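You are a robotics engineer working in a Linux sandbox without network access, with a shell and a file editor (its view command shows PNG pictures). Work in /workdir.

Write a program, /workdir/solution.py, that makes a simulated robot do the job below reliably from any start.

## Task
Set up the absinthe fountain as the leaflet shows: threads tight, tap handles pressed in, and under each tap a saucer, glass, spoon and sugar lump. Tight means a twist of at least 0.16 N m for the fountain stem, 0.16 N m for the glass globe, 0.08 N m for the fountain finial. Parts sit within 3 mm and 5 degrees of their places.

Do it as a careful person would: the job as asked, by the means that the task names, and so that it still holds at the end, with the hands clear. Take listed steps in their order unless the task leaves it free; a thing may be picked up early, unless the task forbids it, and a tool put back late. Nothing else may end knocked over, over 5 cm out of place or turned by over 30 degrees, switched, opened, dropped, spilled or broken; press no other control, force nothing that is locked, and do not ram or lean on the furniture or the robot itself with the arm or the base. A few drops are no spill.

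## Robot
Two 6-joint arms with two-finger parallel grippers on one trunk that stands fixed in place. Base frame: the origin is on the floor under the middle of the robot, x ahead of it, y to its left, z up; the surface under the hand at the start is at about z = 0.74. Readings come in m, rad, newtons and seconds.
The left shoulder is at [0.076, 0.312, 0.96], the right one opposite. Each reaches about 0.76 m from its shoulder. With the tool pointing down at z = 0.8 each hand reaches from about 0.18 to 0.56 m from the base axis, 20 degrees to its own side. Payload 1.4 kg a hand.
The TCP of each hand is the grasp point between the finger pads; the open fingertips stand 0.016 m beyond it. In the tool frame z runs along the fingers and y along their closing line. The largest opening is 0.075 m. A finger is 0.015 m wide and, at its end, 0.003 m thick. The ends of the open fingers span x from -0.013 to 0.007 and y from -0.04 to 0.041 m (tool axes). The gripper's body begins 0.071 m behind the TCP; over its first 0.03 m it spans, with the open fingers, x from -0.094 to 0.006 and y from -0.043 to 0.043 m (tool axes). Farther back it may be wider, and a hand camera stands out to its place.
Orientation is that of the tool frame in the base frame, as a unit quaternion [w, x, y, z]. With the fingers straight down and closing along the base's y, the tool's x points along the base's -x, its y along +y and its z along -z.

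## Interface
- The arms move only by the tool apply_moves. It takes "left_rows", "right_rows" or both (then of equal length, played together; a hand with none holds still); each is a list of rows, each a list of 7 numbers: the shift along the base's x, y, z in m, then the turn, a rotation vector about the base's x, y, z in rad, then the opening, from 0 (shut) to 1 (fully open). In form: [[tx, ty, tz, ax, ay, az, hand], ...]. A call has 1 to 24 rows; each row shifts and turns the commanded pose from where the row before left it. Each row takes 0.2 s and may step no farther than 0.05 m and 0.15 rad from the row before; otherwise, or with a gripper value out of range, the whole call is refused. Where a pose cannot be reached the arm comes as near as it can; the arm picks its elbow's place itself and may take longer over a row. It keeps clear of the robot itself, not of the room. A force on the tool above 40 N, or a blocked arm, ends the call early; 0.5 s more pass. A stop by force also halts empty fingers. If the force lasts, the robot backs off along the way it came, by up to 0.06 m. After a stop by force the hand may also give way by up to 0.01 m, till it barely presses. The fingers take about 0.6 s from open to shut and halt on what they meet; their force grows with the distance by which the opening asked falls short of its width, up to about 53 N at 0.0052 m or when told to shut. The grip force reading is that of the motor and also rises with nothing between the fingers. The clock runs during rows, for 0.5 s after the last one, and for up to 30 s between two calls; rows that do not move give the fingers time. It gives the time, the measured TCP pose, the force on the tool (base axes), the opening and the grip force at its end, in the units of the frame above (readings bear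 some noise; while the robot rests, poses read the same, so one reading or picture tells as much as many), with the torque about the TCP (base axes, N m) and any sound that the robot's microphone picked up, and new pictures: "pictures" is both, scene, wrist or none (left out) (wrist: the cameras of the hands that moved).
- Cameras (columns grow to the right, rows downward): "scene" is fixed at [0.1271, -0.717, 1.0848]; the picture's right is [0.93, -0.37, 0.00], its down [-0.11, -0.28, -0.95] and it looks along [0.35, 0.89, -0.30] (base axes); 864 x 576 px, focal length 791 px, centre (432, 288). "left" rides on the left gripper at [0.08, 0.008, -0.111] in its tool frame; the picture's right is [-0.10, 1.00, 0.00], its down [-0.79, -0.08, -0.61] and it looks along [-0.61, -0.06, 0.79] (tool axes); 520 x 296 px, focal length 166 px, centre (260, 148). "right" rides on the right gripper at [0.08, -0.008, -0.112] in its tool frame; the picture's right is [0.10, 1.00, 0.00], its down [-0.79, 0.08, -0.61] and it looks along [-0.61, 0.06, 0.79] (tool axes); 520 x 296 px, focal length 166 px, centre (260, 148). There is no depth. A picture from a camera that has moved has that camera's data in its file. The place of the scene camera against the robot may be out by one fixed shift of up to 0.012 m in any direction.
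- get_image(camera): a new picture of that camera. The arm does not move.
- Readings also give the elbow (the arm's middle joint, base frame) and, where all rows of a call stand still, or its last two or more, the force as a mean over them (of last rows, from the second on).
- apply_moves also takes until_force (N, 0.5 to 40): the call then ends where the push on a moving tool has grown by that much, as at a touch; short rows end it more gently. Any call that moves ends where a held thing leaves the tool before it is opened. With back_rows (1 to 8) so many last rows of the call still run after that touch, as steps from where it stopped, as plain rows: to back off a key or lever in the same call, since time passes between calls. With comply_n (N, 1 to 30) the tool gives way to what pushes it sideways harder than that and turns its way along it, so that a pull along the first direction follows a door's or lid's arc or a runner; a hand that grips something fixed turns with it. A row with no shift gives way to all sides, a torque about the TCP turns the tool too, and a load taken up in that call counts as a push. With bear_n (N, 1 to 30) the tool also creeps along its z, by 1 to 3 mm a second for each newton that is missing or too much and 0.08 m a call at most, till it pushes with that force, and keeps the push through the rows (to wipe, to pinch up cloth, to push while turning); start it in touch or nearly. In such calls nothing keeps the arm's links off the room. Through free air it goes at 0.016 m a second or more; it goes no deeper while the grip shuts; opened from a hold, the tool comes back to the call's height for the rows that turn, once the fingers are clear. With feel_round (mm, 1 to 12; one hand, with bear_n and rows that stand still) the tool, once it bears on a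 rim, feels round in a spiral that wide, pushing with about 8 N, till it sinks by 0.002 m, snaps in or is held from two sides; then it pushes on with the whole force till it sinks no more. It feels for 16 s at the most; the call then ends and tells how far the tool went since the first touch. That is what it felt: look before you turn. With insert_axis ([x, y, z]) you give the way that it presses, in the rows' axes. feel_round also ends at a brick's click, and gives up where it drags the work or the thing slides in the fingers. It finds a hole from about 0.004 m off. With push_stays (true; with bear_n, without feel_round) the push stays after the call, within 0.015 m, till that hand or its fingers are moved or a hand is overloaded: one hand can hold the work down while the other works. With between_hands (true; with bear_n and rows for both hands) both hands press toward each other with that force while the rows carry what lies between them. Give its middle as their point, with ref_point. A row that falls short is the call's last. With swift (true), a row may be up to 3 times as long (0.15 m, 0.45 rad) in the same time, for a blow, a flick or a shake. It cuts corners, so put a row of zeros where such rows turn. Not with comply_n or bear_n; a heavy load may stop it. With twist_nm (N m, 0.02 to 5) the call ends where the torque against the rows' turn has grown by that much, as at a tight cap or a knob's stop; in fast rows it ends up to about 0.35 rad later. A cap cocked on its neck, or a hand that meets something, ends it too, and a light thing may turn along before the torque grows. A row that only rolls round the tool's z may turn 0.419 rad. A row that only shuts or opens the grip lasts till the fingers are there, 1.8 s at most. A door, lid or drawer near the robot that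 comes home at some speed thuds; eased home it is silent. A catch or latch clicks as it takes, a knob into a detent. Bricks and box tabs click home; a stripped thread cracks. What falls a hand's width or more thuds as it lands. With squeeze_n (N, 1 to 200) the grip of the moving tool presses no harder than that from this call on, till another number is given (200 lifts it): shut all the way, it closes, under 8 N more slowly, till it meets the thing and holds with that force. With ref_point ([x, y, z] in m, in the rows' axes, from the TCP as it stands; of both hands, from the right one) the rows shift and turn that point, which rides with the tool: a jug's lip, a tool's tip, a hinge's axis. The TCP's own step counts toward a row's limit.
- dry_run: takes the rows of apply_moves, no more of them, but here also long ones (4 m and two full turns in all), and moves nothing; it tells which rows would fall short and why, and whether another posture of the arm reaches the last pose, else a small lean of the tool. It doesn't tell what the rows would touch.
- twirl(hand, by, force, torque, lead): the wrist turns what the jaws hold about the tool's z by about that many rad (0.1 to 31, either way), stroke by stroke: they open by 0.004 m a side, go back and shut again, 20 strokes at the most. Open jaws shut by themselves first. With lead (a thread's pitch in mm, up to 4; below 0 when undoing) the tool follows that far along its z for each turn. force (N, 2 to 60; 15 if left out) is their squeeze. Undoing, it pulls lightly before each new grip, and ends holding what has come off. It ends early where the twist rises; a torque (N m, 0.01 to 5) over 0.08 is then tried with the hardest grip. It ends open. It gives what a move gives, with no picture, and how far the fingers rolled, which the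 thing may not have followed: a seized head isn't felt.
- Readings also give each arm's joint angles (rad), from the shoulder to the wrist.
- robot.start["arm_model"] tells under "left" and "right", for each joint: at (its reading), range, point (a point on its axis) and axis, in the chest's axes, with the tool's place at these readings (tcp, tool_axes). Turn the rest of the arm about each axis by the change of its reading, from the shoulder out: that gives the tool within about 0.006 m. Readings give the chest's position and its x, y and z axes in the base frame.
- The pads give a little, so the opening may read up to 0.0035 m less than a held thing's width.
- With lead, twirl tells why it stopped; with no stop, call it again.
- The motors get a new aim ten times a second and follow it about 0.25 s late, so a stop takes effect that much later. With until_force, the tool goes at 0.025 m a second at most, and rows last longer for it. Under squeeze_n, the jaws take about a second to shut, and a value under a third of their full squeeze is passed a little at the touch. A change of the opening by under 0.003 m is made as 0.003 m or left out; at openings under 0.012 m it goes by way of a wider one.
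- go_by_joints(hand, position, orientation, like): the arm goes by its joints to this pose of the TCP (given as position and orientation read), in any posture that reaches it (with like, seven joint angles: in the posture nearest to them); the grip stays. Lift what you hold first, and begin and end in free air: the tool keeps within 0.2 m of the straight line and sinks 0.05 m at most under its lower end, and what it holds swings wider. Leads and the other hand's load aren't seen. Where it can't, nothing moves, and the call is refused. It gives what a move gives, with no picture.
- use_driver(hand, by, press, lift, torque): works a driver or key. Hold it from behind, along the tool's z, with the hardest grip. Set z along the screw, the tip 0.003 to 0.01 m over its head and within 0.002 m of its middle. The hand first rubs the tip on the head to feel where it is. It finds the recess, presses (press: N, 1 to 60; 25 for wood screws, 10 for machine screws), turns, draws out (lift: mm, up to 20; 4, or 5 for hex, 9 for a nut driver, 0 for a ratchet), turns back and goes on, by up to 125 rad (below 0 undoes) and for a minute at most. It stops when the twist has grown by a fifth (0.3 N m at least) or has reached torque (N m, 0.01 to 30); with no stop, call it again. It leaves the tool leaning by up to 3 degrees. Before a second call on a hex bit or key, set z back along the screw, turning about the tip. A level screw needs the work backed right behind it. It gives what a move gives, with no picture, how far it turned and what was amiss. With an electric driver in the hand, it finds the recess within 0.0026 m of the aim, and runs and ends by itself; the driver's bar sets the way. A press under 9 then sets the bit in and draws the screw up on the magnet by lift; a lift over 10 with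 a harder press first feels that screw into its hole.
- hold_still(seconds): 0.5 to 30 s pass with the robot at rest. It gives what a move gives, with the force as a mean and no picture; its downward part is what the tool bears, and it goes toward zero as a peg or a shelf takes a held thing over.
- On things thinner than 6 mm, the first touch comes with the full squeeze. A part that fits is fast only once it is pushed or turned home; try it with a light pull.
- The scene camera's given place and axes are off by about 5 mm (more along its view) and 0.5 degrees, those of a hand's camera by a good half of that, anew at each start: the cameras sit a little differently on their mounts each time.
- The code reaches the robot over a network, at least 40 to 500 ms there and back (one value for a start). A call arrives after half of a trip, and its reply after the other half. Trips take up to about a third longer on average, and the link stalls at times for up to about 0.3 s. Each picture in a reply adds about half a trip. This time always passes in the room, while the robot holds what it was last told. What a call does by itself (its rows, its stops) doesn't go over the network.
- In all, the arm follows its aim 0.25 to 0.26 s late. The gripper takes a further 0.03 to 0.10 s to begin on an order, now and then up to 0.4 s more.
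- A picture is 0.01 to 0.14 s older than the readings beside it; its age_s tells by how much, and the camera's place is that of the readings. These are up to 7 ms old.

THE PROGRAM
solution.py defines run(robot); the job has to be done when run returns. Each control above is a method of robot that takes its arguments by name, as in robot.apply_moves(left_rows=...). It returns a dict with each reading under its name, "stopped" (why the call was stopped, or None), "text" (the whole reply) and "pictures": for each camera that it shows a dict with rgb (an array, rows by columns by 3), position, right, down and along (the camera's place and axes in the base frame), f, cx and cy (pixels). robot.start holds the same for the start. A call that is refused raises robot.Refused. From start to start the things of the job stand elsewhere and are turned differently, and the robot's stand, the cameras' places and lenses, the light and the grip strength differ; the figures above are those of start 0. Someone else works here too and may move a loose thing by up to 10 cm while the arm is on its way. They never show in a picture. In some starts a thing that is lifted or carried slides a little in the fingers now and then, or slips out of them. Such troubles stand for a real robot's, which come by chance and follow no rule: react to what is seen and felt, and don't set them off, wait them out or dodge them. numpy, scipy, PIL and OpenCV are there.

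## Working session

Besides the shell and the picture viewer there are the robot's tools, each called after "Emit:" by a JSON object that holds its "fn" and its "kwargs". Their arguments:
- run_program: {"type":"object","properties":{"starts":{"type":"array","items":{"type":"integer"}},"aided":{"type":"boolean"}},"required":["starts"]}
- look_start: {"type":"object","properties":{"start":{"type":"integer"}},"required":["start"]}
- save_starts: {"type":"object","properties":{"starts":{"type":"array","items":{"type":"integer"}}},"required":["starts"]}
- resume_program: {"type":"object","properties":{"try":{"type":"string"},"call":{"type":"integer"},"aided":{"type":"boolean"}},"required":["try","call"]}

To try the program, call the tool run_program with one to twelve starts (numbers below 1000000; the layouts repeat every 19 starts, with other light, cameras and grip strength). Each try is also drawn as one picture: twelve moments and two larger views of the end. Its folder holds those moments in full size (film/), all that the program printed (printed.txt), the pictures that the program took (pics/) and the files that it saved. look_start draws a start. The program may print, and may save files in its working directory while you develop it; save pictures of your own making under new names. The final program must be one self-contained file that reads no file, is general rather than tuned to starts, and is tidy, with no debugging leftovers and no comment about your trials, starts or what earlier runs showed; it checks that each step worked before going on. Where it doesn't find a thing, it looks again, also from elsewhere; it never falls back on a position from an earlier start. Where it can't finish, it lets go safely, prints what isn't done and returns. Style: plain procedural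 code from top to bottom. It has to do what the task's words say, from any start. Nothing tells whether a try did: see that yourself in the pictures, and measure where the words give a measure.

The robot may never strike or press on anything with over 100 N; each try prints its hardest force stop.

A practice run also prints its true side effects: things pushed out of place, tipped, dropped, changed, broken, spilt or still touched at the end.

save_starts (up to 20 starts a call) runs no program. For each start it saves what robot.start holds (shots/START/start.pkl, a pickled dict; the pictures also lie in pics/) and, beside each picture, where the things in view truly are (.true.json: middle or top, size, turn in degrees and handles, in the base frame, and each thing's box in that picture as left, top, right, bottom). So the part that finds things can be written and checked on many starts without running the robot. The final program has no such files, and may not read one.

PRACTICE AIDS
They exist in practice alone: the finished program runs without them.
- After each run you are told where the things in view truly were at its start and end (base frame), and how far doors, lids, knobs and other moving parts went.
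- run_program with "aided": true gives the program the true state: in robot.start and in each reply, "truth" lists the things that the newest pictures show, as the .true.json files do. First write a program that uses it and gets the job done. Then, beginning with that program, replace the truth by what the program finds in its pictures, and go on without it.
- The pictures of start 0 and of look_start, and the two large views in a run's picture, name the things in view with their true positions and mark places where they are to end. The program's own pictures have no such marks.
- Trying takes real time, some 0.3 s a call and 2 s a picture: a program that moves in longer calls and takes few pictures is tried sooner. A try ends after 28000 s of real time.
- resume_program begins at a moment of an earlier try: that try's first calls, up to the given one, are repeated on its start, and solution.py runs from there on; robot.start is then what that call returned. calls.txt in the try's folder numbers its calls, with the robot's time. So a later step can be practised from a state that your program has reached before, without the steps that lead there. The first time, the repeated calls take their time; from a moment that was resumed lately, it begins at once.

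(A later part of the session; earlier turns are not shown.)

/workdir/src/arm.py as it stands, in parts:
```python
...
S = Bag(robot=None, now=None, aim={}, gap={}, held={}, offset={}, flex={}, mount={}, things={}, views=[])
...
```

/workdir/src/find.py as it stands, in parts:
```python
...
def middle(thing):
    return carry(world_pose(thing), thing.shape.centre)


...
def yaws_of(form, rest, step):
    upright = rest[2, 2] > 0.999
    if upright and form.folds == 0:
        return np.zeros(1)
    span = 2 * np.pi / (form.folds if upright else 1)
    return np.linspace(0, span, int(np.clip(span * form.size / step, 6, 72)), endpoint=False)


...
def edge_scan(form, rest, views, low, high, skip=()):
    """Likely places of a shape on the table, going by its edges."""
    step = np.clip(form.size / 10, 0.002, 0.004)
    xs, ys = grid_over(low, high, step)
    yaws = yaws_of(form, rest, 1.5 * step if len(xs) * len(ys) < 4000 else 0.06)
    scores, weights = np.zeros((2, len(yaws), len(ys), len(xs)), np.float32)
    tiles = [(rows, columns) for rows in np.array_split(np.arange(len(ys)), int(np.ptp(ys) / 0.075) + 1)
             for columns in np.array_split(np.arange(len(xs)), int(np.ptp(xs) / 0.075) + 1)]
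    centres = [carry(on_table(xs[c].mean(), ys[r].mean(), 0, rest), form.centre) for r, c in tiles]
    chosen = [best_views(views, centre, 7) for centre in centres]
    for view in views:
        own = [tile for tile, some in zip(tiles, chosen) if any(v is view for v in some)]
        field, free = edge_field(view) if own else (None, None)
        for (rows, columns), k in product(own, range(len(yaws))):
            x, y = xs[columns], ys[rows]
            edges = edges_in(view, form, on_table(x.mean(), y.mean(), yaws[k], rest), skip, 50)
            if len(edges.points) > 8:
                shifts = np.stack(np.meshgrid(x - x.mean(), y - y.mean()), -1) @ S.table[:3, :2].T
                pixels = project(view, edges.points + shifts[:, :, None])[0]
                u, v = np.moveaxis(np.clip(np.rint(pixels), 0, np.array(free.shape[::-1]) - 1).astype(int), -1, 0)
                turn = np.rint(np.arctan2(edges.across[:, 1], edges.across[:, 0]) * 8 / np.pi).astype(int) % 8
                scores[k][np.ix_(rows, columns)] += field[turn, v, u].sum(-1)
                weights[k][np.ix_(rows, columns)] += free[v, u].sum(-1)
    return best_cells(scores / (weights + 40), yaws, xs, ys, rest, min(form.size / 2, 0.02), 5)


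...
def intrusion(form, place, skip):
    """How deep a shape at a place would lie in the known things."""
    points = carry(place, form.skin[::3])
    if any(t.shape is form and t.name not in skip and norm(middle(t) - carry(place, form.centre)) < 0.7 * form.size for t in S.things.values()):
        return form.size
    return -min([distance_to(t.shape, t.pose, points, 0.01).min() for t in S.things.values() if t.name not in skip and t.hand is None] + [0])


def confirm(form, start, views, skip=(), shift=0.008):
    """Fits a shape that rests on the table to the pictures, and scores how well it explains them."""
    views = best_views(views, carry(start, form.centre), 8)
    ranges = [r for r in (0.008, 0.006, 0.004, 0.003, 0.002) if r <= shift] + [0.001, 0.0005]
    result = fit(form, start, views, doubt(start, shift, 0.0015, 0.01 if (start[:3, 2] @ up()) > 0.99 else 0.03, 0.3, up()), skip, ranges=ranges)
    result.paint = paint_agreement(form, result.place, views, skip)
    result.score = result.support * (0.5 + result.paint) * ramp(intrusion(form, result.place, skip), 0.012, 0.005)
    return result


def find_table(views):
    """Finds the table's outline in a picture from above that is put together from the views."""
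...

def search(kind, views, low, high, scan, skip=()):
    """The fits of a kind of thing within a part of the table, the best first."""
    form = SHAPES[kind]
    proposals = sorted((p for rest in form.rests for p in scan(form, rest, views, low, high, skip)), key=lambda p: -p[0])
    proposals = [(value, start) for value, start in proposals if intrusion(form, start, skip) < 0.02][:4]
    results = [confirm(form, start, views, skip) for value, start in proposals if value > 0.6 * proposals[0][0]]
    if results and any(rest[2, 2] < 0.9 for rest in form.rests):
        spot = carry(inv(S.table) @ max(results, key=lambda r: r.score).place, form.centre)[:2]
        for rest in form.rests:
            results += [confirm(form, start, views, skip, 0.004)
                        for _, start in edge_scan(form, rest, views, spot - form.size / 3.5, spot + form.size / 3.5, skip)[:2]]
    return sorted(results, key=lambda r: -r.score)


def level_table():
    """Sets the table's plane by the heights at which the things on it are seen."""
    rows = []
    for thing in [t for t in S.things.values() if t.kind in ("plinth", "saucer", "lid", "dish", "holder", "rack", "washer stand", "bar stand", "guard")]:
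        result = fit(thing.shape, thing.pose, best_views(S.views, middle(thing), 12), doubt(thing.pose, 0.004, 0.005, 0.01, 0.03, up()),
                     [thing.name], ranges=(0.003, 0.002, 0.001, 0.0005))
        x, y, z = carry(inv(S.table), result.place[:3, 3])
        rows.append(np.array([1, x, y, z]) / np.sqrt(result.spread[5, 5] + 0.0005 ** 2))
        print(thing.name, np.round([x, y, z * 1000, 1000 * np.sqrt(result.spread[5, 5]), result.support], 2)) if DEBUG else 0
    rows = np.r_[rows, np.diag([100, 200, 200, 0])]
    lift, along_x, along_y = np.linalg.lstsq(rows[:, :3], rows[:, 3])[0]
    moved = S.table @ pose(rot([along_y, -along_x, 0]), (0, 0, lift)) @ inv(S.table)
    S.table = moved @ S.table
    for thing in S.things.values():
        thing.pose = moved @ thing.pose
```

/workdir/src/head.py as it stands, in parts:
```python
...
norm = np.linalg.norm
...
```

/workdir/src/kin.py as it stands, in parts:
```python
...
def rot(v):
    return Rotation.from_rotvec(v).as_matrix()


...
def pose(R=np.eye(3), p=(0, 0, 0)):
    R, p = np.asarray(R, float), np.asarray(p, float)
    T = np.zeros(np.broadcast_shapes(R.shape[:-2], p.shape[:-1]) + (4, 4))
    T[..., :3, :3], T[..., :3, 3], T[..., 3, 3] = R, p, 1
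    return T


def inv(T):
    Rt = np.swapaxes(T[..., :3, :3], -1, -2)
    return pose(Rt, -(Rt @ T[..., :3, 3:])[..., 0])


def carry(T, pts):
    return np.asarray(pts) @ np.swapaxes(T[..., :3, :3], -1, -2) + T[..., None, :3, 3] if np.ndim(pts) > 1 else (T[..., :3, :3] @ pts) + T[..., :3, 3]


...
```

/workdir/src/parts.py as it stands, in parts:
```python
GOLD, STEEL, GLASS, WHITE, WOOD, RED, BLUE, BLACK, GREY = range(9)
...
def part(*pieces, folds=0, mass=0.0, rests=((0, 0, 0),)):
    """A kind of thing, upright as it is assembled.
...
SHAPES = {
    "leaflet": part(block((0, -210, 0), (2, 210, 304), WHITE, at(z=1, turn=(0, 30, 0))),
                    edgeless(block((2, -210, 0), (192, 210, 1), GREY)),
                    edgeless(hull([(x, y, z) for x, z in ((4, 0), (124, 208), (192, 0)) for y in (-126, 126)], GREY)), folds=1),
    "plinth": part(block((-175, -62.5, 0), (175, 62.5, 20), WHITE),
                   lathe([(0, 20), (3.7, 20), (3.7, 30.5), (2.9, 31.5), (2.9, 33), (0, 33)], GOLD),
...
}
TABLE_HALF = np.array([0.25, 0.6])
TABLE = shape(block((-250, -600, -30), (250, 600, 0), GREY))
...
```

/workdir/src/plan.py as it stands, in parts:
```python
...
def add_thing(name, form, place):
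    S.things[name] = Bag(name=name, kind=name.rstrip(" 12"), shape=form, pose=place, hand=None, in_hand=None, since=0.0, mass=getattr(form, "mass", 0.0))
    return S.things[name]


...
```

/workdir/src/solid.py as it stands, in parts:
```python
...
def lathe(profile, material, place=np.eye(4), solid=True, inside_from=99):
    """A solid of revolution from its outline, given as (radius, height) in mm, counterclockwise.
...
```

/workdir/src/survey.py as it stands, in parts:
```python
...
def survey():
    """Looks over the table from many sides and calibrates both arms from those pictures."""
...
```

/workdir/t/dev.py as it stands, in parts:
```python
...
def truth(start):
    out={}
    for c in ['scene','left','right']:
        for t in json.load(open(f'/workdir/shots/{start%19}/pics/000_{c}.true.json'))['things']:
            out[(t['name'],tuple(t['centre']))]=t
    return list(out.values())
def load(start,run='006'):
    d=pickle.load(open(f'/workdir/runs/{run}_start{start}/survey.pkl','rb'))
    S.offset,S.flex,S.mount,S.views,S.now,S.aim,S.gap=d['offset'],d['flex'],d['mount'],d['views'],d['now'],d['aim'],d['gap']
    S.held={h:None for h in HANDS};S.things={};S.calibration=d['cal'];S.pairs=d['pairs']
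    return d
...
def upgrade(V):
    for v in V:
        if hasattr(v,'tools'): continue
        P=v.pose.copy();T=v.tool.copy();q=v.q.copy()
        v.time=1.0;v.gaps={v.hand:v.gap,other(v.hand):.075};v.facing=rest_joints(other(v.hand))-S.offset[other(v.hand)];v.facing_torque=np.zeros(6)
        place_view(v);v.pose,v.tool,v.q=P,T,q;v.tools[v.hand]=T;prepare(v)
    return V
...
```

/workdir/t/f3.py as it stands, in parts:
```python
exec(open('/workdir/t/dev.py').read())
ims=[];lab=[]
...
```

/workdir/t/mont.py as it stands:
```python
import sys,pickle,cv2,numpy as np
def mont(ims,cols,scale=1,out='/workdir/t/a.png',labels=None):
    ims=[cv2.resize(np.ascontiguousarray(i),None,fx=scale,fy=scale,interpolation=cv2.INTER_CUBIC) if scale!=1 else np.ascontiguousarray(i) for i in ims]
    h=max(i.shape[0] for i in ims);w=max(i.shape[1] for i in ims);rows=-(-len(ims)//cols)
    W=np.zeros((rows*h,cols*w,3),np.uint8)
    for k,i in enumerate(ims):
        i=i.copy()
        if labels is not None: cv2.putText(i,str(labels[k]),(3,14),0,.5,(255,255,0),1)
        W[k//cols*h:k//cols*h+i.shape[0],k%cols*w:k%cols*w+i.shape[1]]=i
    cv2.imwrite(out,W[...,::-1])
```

Emit:
{"fn": "run_program", "kwargs": {"starts": [12,13,14,15,16,17,18]}}

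```text
start 12: the program ran to its end; ended at 147 s after 94 calls; force stops 0; side effects: none; picture: runs/008_start12/film.png
truly, at the start (base frame, m): marble plinth middle [0.443, 0.315, 0.756], turned -95.0 degrees; tap bar middle [0.307, 0.236, 0.777], turned -85.0 degrees; rubber washer middle [0.316, 0.542, 0.757], turned -76.0 degrees; ice guard middle [0.477, 0.018, 0.796], turned -60.0 degrees; fountain lid middle [0.529, -0.241, 0.758], turned 3.0 degrees; bistro saucer middle [0.328, 0.778, 0.75], turned -99.0 degrees; absinthe glass middle [0.623, 0.646, 0.802], turned -74.0 degrees; absinthe spoon middle [0.445, 0.644, 0.753], turned -160.0 degrees; sugar lump middle [0.318, -0.15, 0.752], turned -110.0 degrees; bistro saucer middle [0.458, 0.781, 0.75], turned -93.0 degrees; absinthe glass middle [0.601, 0.778, 0.802], turned -36.0 degrees; absinthe spoon middle [0.473, 0.569, 0.753], turned -160.0 degrees; sugar lump middle [0.314, -0.184, 0.752], turned -80.0 degrees; fountain stem middle [0.581, 0.545, 0.76], turned -171.0 degrees; glass globe middle [0.599, -0.123, 0.797], turned 170.0 degrees; fountain finial middle [0.414, 0.02, 0.751], turned 82.0 degrees
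truly, at the end (base frame, m): marble plinth middle [0.443, 0.315, 0.756], turned -95.0 degrees; tap bar middle [0.307, 0.236, 0.777], turned -85.0 degrees; rubber washer middle [0.316, 0.542, 0.757], turned -76.0 degrees; ice guard middle [0.477, 0.018, 0.796], turned -60.0 degrees; fountain lid middle [0.529, -0.241, 0.758], turned 3.0 degrees; bistro saucer middle [0.328, 0.778, 0.75], turned -99.0 degrees; absinthe glass middle [0.623, 0.646, 0.802], turned -74.0 degrees; absinthe spoon middle [0.445, 0.644, 0.753], turned -160.0 degrees; sugar lump middle [0.318, -0.15, 0.752], turned -110.0 degrees; bistro saucer middle [0.458, 0.781, 0.75], turned -93.0 degrees; absinthe glass middle [0.601, 0.778, 0.802], turned -36.0 degrees; absinthe spoon middle [0.473, 0.569, 0.753], turned -160.0 degrees; sugar lump middle [0.314, -0.184, 0.752], turned -80.0 degrees; fountain stem middle [0.581, 0.545, 0.76], turned -171.0 degrees; glass globe middle [0.599, -0.123, 0.797], turned 170.0 degrees; fountain finial middle [0.414, 0.02, 0.751], turned 82.0 degrees

start 13: the program ran to its end; ended at 145 s after 94 calls; force stops 0; side effects: none; picture: runs/008_start13/film.png
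truly, at the start (base frame, m): marble plinth middle [0.388, 0.259, 0.756], turned -88.0 degrees; tap bar middle [0.262, 0.285, 0.777], turned -97.0 degrees; rubber washer middle [0.281, 0.514, 0.757], turned -80.0 degrees; ice guard middle [0.575, -0.282, 0.796], turned -77.0 degrees; fountain lid middle [0.349, 0.025, 0.758], turned 175.0 degrees; bistro saucer middle [0.298, 0.745, 0.75], turned -8.0 degrees; absinthe glass middle [0.566, 0.553, 0.802], turned -144.0 degrees; absinthe spoon middle [0.406, 0.583, 0.753], turned 178.0 degrees; sugar lump middle [0.275, -0.237, 0.752], turned -103.0 degrees; bistro saucer middle [0.445, 0.726, 0.75], turned -82.0 degrees; absinthe glass middle [0.575, 0.779, 0.802], turned 95.0 degrees; absinthe spoon middle [0.403, 0.504, 0.753], turned 178.0 degrees; sugar lump middle [0.276, -0.271, 0.752], turned -73.0 degrees; fountain stem middle [0.559, 0.695, 0.759], turned 27.0 degrees; glass globe middle [0.502, -0.112, 0.797], turned 62.0 degrees; fountain finial middle [0.413, -0.25, 0.751], turned 154.0 degrees
truly, at the end (base frame, m): marble plinth middle [0.388, 0.259, 0.756], turned -88.0 degrees; tap bar middle [0.262, 0.285, 0.777], turned -97.0 degrees; rubber washer middle [0.281, 0.514, 0.757], turned -80.0 degrees; ice guard middle [0.575, -0.282, 0.796], turned -77.0 degrees; fountain lid middle [0.349, 0.025, 0.758], turned 175.0 degrees; bistro saucer middle [0.298, 0.745, 0.75], turned -8.0 degrees; absinthe glass middle [0.566, 0.553, 0.802], turned -144.0 degrees; absinthe spoon middle [0.406, 0.583, 0.753], turned 178.0 degrees; sugar lump middle [0.275, -0.237, 0.752], turned -103.0 degrees; bistro saucer middle [0.445, 0.726, 0.75], turned -82.0 degrees; absinthe glass middle [0.575, 0.779, 0.802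], turned 95.0 degrees; absinthe spoon middle [0.403, 0.504, 0.753], turned 178.0 degrees; sugar lump middle [0.276, -0.271, 0.752], turned -73.0 degrees; fountain stem middle [0.559, 0.695, 0.759], turned 27.0 degrees; glass globe middle [0.502, -0.112, 0.797], turned 62.0 degrees; fountain finial middle [0.413, -0.25, 0.751], turned 154.0 degrees

start 14: the program ran to its end; ended at 149 s after 94 calls; force stops 0; side effects: none; picture: runs/008_start14/film.png
truly, at the start (base frame, m): marble plinth middle [0.389, 0.193, 0.756], turned -88.0 degrees; tap bar middle [0.268, 0.233, 0.777], turned -82.0 degrees; rubber washer middle [0.26, 0.42, 0.757], turned -92.0 degrees; ice guard middle [0.458, -0.213, 0.796], turned 141.0 degrees; fountain lid middle [0.39, -0.053, 0.758], turned -151.0 degrees; bistro saucer middle [0.324, 0.696, 0.75], turned -27.0 degrees; absinthe glass middle [0.57, 0.556, 0.802], turned -121.0 degrees; absinthe spoon middle [0.383, 0.534, 0.753], turned -176.0 degrees; sugar lump middle [0.367, -0.321, 0.752], turned -81.0 degrees; bistro saucer middle [0.483, 0.679, 0.75], turned -168.0 degrees; absinthe glass middle [0.612, 0.705, 0.802], turned -55.0 degrees; absinthe spoon middle [0.388, 0.454, 0.753], turned -176.0 degrees; sugar lump middle [0.381, -0.352, 0.752], turned -51.0 degrees; fountain stem middle [0.592, 0.435, 0.76], turned -130.0 degrees; glass globe middle [0.615, -0.187, 0.797], turned 145.0 degrees; fountain finial middle [0.379, -0.258, 0.751], turned 3.0 degrees
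truly, at the end (base frame, m): marble plinth middle [0.389, 0.193, 0.756], turned -88.0 degrees; tap bar middle [0.268, 0.233, 0.777], turned -82.0 degrees; rubber washer middle [0.26, 0.42, 0.757], turned -92.0 degrees; ice guard middle [0.458, -0.213, 0.796], turned 141.0 degrees; fountain lid middle [0.39, -0.053, 0.758], turned -151.0 degrees; bistro saucer middle [0.324, 0.696, 0.75], turned -27.0 degrees; absinthe glass middle [0.57, 0.556, 0.802], turned -121.0 degrees; absinthe spoon middle [0.383, 0.534, 0.753], turned -176.0 degrees; sugar lump middle [0.367, -0.321, 0.752], turned -81.0 degrees; bistro saucer middle [0.483, 0.679, 0.75], turned -168.0 degrees; absinthe glass middle [0.612, 0.705, 0.802], turned -55.0 degrees; absinthe spoon middle [0.388, 0.454, 0.753], turned -176.0 degrees; sugar lump middle [0.381, -0.352, 0.752], turned -51.0 degrees; fountain stem middle [0.592, 0.435, 0.76], turned -130.0 degrees; glass globe middle [0.615, -0.187, 0.797], turned 145.0 degrees; fountain finial middle [0.379, -0.258, 0.751], turned 3.0 degrees

start 15: the program ran to its end; ended at 133 s after 94 calls; force stops 0; side effects: none; picture: runs/008_start15/film.png
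truly, at the start (base frame, m): marble plinth middle [0.437, 0.319, 0.756], turned -94.0 degrees; tap bar middle [0.299, 0.215, 0.777], turned -92.0 degrees; rubber washer middle [0.303, 0.428, 0.757], turned -66.0 degrees; ice guard middle [0.636, -0.226, 0.796], turned -113.0 degrees; fountain lid middle [0.489, -0.096, 0.758], turned 95.0 degrees; bistro saucer middle [0.363, 0.786, 0.75], turned -97.0 degrees; absinthe glass middle [0.639, 0.63, 0.802], turned -154.0 degrees; absinthe spoon middle [0.422, 0.649, 0.753], turned -167.0 degrees; sugar lump middle [0.329, -0.117, 0.752], turned -116.0 degrees; bistro saucer middle [0.485, 0.77, 0.75], turned -90.0 degrees; absinthe glass middle [0.592, 0.776, 0.802], turned -81.0 degrees; absinthe spoon middle [0.441, 0.571, 0.753], turned -167.0 degrees; sugar lump middle [0.322, -0.15, 0.752], turned -86.0 degrees; fountain stem middle [0.667, 0.533, 0.86], turned -90.0 degrees; glass globe middle [0.666, -0.097, 0.797], turned -141.0 degrees; fountain finial middle [0.437, 0.026, 0.751], turned 75.0 degrees
truly, at the end (base frame, m): marble plinth middle [0.437, 0.319, 0.756], turned -94.0 degrees; tap bar middle [0.299, 0.215, 0.777], turned -92.0 degrees; rubber washer middle [0.303, 0.428, 0.757], turned -66.0 degrees; ice guard middle [0.636, -0.226, 0.796], turned -113.0 degrees; fountain lid middle [0.489, -0.096, 0.758], turned 95.0 degrees; bistro saucer middle [0.363, 0.786, 0.75], turned -97.0 degrees; absinthe glass middle [0.639, 0.63, 0.802], turned -154.0 degrees; absinthe spoon middle [0.422, 0.649, 0.753], turned -167.0 degrees; sugar lump middle [0.329, -0.117, 0.752], turned -116.0 degrees; bistro saucer middle [0.485, 0.77, 0.75], turned -90.0 degrees; absinthe glass middle [0.592, 0.776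, 0.802], turned -81.0 degrees; absinthe spoon middle [0.441, 0.571, 0.753], turned -167.0 degrees; sugar lump middle [0.322, -0.15, 0.752], turned -86.0 degrees; fountain stem middle [0.667, 0.533, 0.86], turned -90.0 degrees; glass globe middle [0.666, -0.097, 0.797], turned -141.0 degrees; fountain finial middle [0.437, 0.026, 0.751], turned 75.0 degrees

start 16: the program ran to its end; ended at 153 s after 94 calls; force stops 0; side effects: none; picture: runs/008_start16/film.png
truly, at the start (base frame, m): marble plinth middle [0.493, 0.252, 0.756], turned -92.0 degrees; tap bar middle [0.344, 0.215, 0.777], turned -87.0 degrees; rubber washer middle [0.361, 0.429, 0.757], turned -119.0 degrees; ice guard middle [0.576, -0.24, 0.796], turned 158.0 degrees; fountain lid middle [0.49, -0.088, 0.758], turned 104.0 degrees; bistro saucer middle [0.381, 0.714, 0.75], turned 165.0 degrees; absinthe glass middle [0.666, 0.583, 0.802], turned 88.0 degrees; absinthe spoon middle [0.508, 0.591, 0.753], turned -168.0 degrees; sugar lump middle [0.368, -0.178, 0.752], turned -105.0 degrees; bistro saucer middle [0.534, 0.732, 0.75], turned -82.0 degrees; absinthe glass middle [0.671, 0.7, 0.802], turned 38.0 degrees; absinthe spoon middle [0.526, 0.513, 0.753], turned -168.0 degrees; sugar lump middle [0.368, -0.212, 0.752], turned -75.0 degrees; fountain stem middle [0.663, 0.488, 0.86], turned -76.0 degrees; glass globe middle [0.649, -0.074, 0.797], turned -22.0 degrees; fountain finial middle [0.75, -0.222, 0.751], turned 62.0 degrees
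truly, at the end (base frame, m): marble plinth middle [0.493, 0.252, 0.756], turned -92.0 degrees; tap bar middle [0.344, 0.215, 0.777], turned -87.0 degrees; rubber washer middle [0.361, 0.429, 0.757], turned -119.0 degrees; ice guard middle [0.576, -0.24, 0.796], turned 158.0 degrees; fountain lid middle [0.49, -0.088, 0.758], turned 104.0 degrees; bistro saucer middle [0.381, 0.714, 0.75], turned 165.0 degrees; absinthe glass middle [0.666, 0.583, 0.802], turned 88.0 degrees; absinthe spoon middle [0.508, 0.591, 0.753], turned -168.0 degrees; sugar lump middle [0.368, -0.178, 0.752], turned -105.0 degrees; bistro saucer middle [0.534, 0.732, 0.75], turned -82.0 degrees; absinthe glass middle [0.671, 0.7, 0.802], turned 38.0 degrees; absinthe spoon middle [0.526, 0.513, 0.753], turned -168.0 degrees; sugar lump middle [0.368, -0.212, 0.752], turned -75.0 degrees; fountain stem middle [0.663, 0.488, 0.86], turned -76.0 degrees; glass globe middle [0.649, -0.074, 0.797], turned -22.0 degrees; fountain finial middle [0.75, -0.222, 0.751], turned 62.0 degrees

start 17: the program ran to its end; ended at 137 s after 94 calls; force stops 0; side effects: none; picture: runs/008_start17/film.png
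truly, at the start (base frame, m): marble plinth middle [0.445, 0.243, 0.756], turned -94.0 degrees; tap bar middle [0.312, 0.284, 0.777], turned -90.0 degrees; rubber washer middle [0.324, 0.477, 0.757], turned -92.0 degrees; ice guard middle [0.535, -0.251, 0.796], turned 71.0 degrees; fountain lid middle [0.457, -0.018, 0.758], turned -170.0 degrees; bistro saucer middle [0.301, 0.714, 0.75], turned -42.0 degrees; absinthe glass middle [0.603, 0.619, 0.802], turned -107.0 degrees; absinthe spoon middle [0.455, 0.587, 0.753], turned -177.0 degrees; sugar lump middle [0.337, -0.202, 0.752], turned -98.0 degrees; bistro saucer middle [0.471, 0.722, 0.75], turned 149.0 degrees; absinthe glass middle [0.626, 0.729, 0.802], turned 159.0 degrees; absinthe spoon middle [0.459, 0.507, 0.753], turned -177.0 degrees; sugar lump middle [0.341, -0.236, 0.752], turned -68.0 degrees; fountain stem middle [0.683, 0.51, 0.86], turned -147.0 degrees; glass globe middle [0.647, -0.13, 0.797], turned 179.0 degrees; fountain finial middle [0.491, -0.116, 0.751], turned 14.0 degrees
truly, at the end (base frame, m): marble plinth middle [0.445, 0.243, 0.756], turned -94.0 degrees; tap bar middle [0.312, 0.284, 0.777], turned -90.0 degrees; rubber washer middle [0.324, 0.477, 0.757], turned -92.0 degrees; ice guard middle [0.535, -0.251, 0.796], turned 71.0 degrees; fountain lid middle [0.457, -0.018, 0.758], turned -170.0 degrees; bistro saucer middle [0.301, 0.714, 0.75], turned -42.0 degrees; absinthe glass middle [0.603, 0.619, 0.802], turned -107.0 degrees; absinthe spoon middle [0.455, 0.587, 0.753], turned -177.0 degrees; sugar lump middle [0.337, -0.202, 0.752], turned -98.0 degrees; bistro saucer middle [0.471, 0.722, 0.75], turned 149.0 degrees; absinthe glass middle [0.626, 0.729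, 0.802], turned 159.0 degrees; absinthe spoon middle [0.459, 0.507, 0.753], turned -177.0 degrees; sugar lump middle [0.341, -0.236, 0.752], turned -68.0 degrees; fountain stem middle [0.683, 0.51, 0.86], turned -147.0 degrees; glass globe middle [0.647, -0.13, 0.797], turned 179.0 degrees; fountain finial middle [0.491, -0.116, 0.751], turned 14.0 degrees

start 18: the program ran to its end; ended at 128 s after 94 calls; force stops 0; side effects: none; picture: runs/008_start18/film.png
truly, at the start (base frame, m): marble plinth middle [0.393, 0.266, 0.756], turned -84.0 degrees; tap bar middle [0.262, 0.212, 0.777], turned -92.0 degrees; rubber washer middle [0.25, 0.408, 0.757], turned -97.0 degrees; ice guard middle [0.437, -0.261, 0.796], turned -172.0 degrees; fountain lid middle [0.36, -0.027, 0.758], turned 148.0 degrees; bistro saucer middle [0.28, 0.75, 0.75], turned -30.0 degrees; absinthe glass middle [0.542, 0.624, 0.802], turned -84.0 degrees; absinthe spoon middle [0.388, 0.611, 0.753], turned -177.0 degrees; sugar lump middle [0.326, -0.159, 0.752], turned -96.0 degrees; bistro saucer middle [0.432, 0.744, 0.75], turned -93.0 degrees; absinthe glass middle [0.579, 0.72, 0.802], turned 100.0 degrees; absinthe spoon middle [0.392, 0.531, 0.753], turned -177.0 degrees; sugar lump middle [0.331, -0.193, 0.752], turned -66.0 degrees; fountain stem middle [0.602, 0.51, 0.86], turned 175.0 degrees; glass globe middle [0.621, -0.075, 0.797], turned -80.0 degrees; fountain finial middle [0.481, -0.102, 0.751], turned -75.0 degrees
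truly, at the end (base frame, m): marble plinth middle [0.393, 0.266, 0.756], turned -84.0 degrees; tap bar middle [0.262, 0.212, 0.777], turned -92.0 degrees; rubber washer middle [0.25, 0.408, 0.757], turned -97.0 degrees; ice guard middle [0.437, -0.261, 0.796], turned -172.0 degrees; fountain lid middle [0.36, -0.027, 0.758], turned 148.0 degrees; bistro saucer middle [0.28, 0.75, 0.75], turned -30.0 degrees; absinthe glass middle [0.542, 0.624, 0.802], turned -84.0 degrees; absinthe spoon middle [0.388, 0.611, 0.753], turned -177.0 degrees; sugar lump middle [0.326, -0.159, 0.752], turned -96.0 degrees; bistro saucer middle [0.432, 0.744, 0.75], turned -93.0 degrees; absinthe glass middle [0.579, 0.72, 0.802], turned 100.0 degrees; absinthe spoon middle [0.392, 0.531, 0.753], turned -177.0 degrees; sugar lump middle [0.331, -0.193, 0.752], turned -66.0 degrees; fountain stem middle [0.602, 0.51, 0.86], turned 175.0 degrees; glass globe middle [0.621, -0.075, 0.797], turned -80.0 degrees; fountain finial middle [0.481, -0.102, 0.751], turned -75.0 degrees
```

```bash
cd /workdir; python3 - <<'E'
s=open('src/parts.py').read()
s=s.replace('''TABLE_HALF =''','''BALL = part(lathe([(56 * np.sin(a), 56 - 56 * np.cos(a)) for a in np.linspace(0, np.pi, 13)], GLASS), rests=((0, 0, 0), (0, 0, 13)))
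TABLE_HALF =''')
open('src/parts.py','w').write(s)
s=open('src/find.py').read()
s=s.replace("yaws_of(form, rest, 1.5 * step if len(xs) * len(ys) < 4000 else 0.06)","yaws_of(form, rest, 2.5 * step)")
s=s.replace("    result.score = result.support * (0.5 + result.paint) *","    result.score = result.support * (1 if GLASS in form.paints else 0.5 + result.paint) *")
a=s.index("def search(");b=s.index("def level_table")
s=s[:a]+'''def search(kind, views, low, high, skip=(), thorough=False):
    """The best fit of a kind of thing within a part of the table, or None."""
    form = SHAPES[kind]
    scan = edge_scan if thorough or kind in ("glass", "guard", "sugar", "globe") else paint_scan
    sought = BALL if kind == "globe" else form
    proposals = sorted((p for rest in sought.rests for p in scan(sought, rest, views, low, high, skip)), key=lambda p: -p[0])
    starts = [start for value, start in proposals if value > 0.5 * proposals[0][0] and intrusion(sought, start, skip) < 0.02][:4]
    results = sorted((confirm(sought, start, views, skip) for start in starts), key=lambda r: -r.score)
    if results and any(rest[2, 2] < 0.9 for rest in form.rests):
        spots = [carry(inv(S.table) @ r.place, sought.centre)[:2] for r in results[:1 + (sought is BALL)]]
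        results = [] if sought is BALL else results
        for spot, rest in product(spots, form.rests):
            near = edge_scan(form, rest, views, spot - form.size / 4, spot + form.size / 4, skip)
            results += [confirm(form, start, views, skip, 0.004) for value, start in near[:2] if value > 0.7 * near[0][0]]
    return max(results, key=lambda r: r.score, default=None)


'''+s[b:]
open('src/find.py','w').write(s)
s=open('t/dev.py').read()
s=s.replace("d=pickle.load(open(f'/workdir/runs/{run}_start{start}/survey.pkl','rb'))","d=pickle.load(open(f'/workdir/runs/{run if start<12 else \"008\"}_start{start}/survey.pkl','rb'))")
open('t/dev.py','w').write(s)
E
cat > t/f2.py <<'E'
exec(open('/workdir/t/dev.py').read())
DEBUG=len(sys.argv)>2
NAMES={'marble plinth':'plinth','tap bar':'bar','rubber washer':'washer','ice guard':'guard','fountain lid':'lid','bistro saucer':'saucer','absinthe glass':'glass','absinthe spoon':'spoon','sugar lump':'sugar','fountain stem':'stem','glass globe':'globe','fountain finial':'finial'}
ORD=['plinth','leaflet','saucer 1','saucer 2','holder','bar','bar stand','rack','washer','washer stand','lid','stem','dish','finial','handle 1','handle 2','spoon 1','spoon 2','globe','glass 1','glass 2','guard','sugar 1','sugar 2']
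for s in eval(sys.argv[1]):
    load(s);V=upgrade(S.views);S.table=pose(rot([0.0,0.015,0]),(0,0,0.743));find_table(V);out=[];t0=time.time()
    for n in ORD:
        k=n.rstrip(' 12');t=time.time();low,high=-TABLE_HALF-.02,TABLE_HALF+.02
        if k=='sugar': c=carry(inv(S.table),S.things['dish'].pose[:3,3])[:2];low,high=c-.03,c+.03
        r=search(k,V,low,high)
        if not r or r.score<.15: out.append((n,None));continue
        th=add_thing(n,SHAPES[k],r.place)
        out.append((n,r,time.time()-t))
        if k in('plinth','dish'): level_table()
    tr=[(NAMES[t['name']],np.array(t['centre'])) for t in truth(s) if t['name'] in NAMES]
    P=[];Q=[]
    for n,t in S.things.items():
        c=[p for k,p in tr if k==t.kind]
        if c:
            p=min(c,key=lambda p:norm(p-middle(t)));t.true=p
            if norm(p-middle(t))<.04: P.append(middle(t));Q.append(p)
    P,Q=np.array(P),np.array(Q);Rr=Rotation.align_vectors(Q-Q.mean(0),P-P.mean(0))[0]
    print('start',s,'%.0fs'%(time.time()-t0),' '.join('%2d'%(o[1].score*100) if o[1] else '--' for o in out))
    for o in out:
        if o[1] is None: continue
        n,r,dt=o;t=S.things[n];e=norm((Rr.apply(middle(t)-P.mean(0))+Q.mean(0)-t.true)[:2])*1000 if hasattr(t,'true') else -1
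        if DEBUG or e>4: print('   %-12s sup%.2f p%.2f sc%.2f err %.0f  %.1fs'%(n,r.support,r.paint,r.score,e,dt),(carry(inv(S.table),middle(t))*1000).round())
    sys.stdout.flush()
    pickle.dump((S.table,{n:t.pose for n,t in S.things.items()}),open(f'/workdir/t/found{s}.pkl','wb'))
E
timeout 570 python3 t/f2.py "range(0,10)" > t/o1.txt 2>&1 & timeout 570 python3 t/f2.py "range(10,19)" > t/o2.txt 2>&1; wait; echo "             pl le s1 s2 ho ba bs ra wa ws li st di fi h1 h2 sp sp gl g1 g2 gu su su"; cat t/o1.txt t/o2.txt
```

```text
             pl le s1 s2 ho ba bs ra wa ws li st di fi h1 h2 sp sp gl g1 g2 gu su su
start 0 70s 73 80 56 55 80 72 69 31 94 79 86 74 38 62 55 50 50 49 38 34 34 39 46 41
start 1 102s 70 78 56 54 75 59 55 34 89 72 74 71 34 47 40 36 50 48 26 32 31 33 38 35
   sugar 1      sup0.27 p0.90 sc0.38 err 4  1.5s [-109. -519.   12.]
   sugar 2      sup0.28 p0.77 sc0.35 err 31  2.2s [ -92. -490.   12.]
start 2 89s 75 71 52 50 88 66 67 42 82 75 77 53 35 62 56 43 50 44 31 32 31 39 47 40
   stem         sup0.38 p0.92 sc0.54 err 5  5.6s [126. 264.  18.]
start 3 88s 68 73 53 52 83 62 62 26 86 70 84 43 36 57 43 43 48 48 32 27 25 38 43 32
start 4 99s 74 74 59 58 83 71 65 39 94 79 83 45 38 57 54 27 51 51 38 37 33 43 48 40
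start 5 100s 63 72 52 52 75 61 56 32 84 69 74 42 35 53 45 40 49 49 30 29 28 40 45 39
start 10 68s 78 83 57 57 86 69 66 41 95 81 85 56 37 67 48 43 50 49 32 37 35 37 41 43
   sugar 2      sup0.31 p0.91 sc0.43 err 11  1.9s [-181. -540.    6.]
start 11 97s 70 83 61 61 76 71 61 33 90 73 80 72 37 56 50 44 52 52 35 35 34 40 45 43
   sugar 2      sup0.31 p0.95 sc0.43 err 10  1.5s [-153. -550.    7.]
start 12 87s 75 79 53 52 77 70 68 34 85 74 76 70 36 63 45 42 51 47 32 35 34 39 45 41
start 13 88s 75 75 56 54 85 66 62 41 93 82 87 69 37 59 50 45 49 49 35 34 33 40 47 44
start 14 97s 74 76 59 44 78 62 62 43 81 67 76 45 36 47 39 36 47 47 32 32 31 36 40 36
start 15 101s 74 83 57 54 80 62 60 41 91 78 74 50 35 54 47 43 49 44 31 34 32 37 43 40
```

```bash
cd /workdir; python3 -m cProfile -s cumtime t/f2.py [6] 1 > t/o1.txt; head -25 t/o1.txt | awk '{print $1,$(NF-4),$(NF-3)}' | tr '\n' ';'; sed -n 26,62p t/o1.txt | cut -c1-120
```

```text
plinth [-0.07 0.03;plinth [-0.07 0.03;saucer [-0.01 0.51;saucer [-0.2 0.48;holder [-0.18 -0.29;bar [-0.18 0.04;rack [-0.06 0.32;washer 0.25 -0.96;lid -0.37 -1.25;dish [-0.17 -0.48;start 26 22;plinth 0 0.9s;leaflet -1 1.4s;saucer 0 0.9s;saucer 1 0.7s;holder -1 0.7s;bar 1 1.4s;bar -1 1.4s;rack -1 1.4s;washer 1 0.5s;washer -1 0.7s;lid 0.7s [;stem 1 4.1s;dish -1 0.9s;finial 2.2s [;   handle 1     sup0.35 p0.65 sc0.41 err -1  3.5s [-113. -385.    8.]
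   handle 2     sup0.35 p0.58 sc0.38 err -1  3.4s [ 135. -425.    7.]
   spoon 1      sup0.45 p0.50 sc0.45 err 1  1.8s [-55. 359.  14.]
   spoon 2      sup0.44 p0.50 sc0.44 err 1  1.8s [-57. 279.  14.]
   globe        sup0.29 p0.22 sc0.29 err 1  11.7s [ 108. -288.   69.]
   glass 1      sup0.26 p0.50 sc0.26 err 1  4.2s [ 88. 375.  64.]
   glass 2      sup0.22 p0.50 sc0.22 err 1  4.2s [141. 486.  63.]
   guard        sup0.36 p0.50 sc0.36 err 0  4.0s [ -15. -277.   57.]
   sugar 1      sup0.32 p0.82 sc0.42 err 2  1.1s [-163. -498.   12.]
   sugar 2      sup0.29 p0.82 sc0.38 err 1  1.1s [-177. -467.   12.]
         18186115 function calls (18098501 primitive calls) in 58.710 seconds

   Ordered by: cumulative time

   ncalls  tottime  percall  cumtime  percall filename:lineno(function)
    406/1    0.006    0.000   58.715   58.715 {built-in method builtins.exec}
        1    0.002    0.002   58.715   58.715 f2.py:1(<module>)
       24    0.001    0.000   55.033    2.293 find.py:221(search)
98238/26815    0.054    0.000   46.179    0.002 {built-in method builtins.sorted}
      194    0.001    0.000   33.765    0.174 find.py:226(<genexpr>)
       21    2.586    0.123   26.940    1.283 find.py:125(edge_scan)
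    12479    0.498    0.000   22.217    0.002 sight.py:78(edges_in)
       99    0.392    0.004   15.140    0.153 sight.py:131(fit)
       25    0.107    0.004   14.054    0.562 find.py:84(paint_scan)
       88    0.003    0.000   13.983    0.159 find.py:191(confirm)
       99    0.000    0.000   12.400    0.125 find.py:228(<genexpr>)
    13183    2.093    0.000   12.391    0.001 sight.py:52(hidden)
       31    1.925    0.062    9.560    0.308 find.py:49(paint_layers)
   611454    7.696    0.000    7.696    0.000 {method 'reduce' of 'numpy.ufunc' objects}
    52422    3.525    0.000    7.690    0.000 solid.py:134(blocked)
      262    3.365    0.013    7.072    0.027 find.py:111(edge_field)
    12479    2.692    0.000    5.939    0.000 solid.py:159(contour)
     2029    4.488    0.002    4.488    0.002 {filter2D}
     5569    0.082    0.000    3.723    0.001 sight.py:17(likeness)
    69843    0.518    0.000    3.555    0.000 _methods.py:117(_mean)
    64514    0.047    0.000    3.551    0.000 {method 'mean' of 'numpy.ndarray' objects}
     5268    0.712    0.000    3.410    0.001 sight.py:94(edge_profiles)
```

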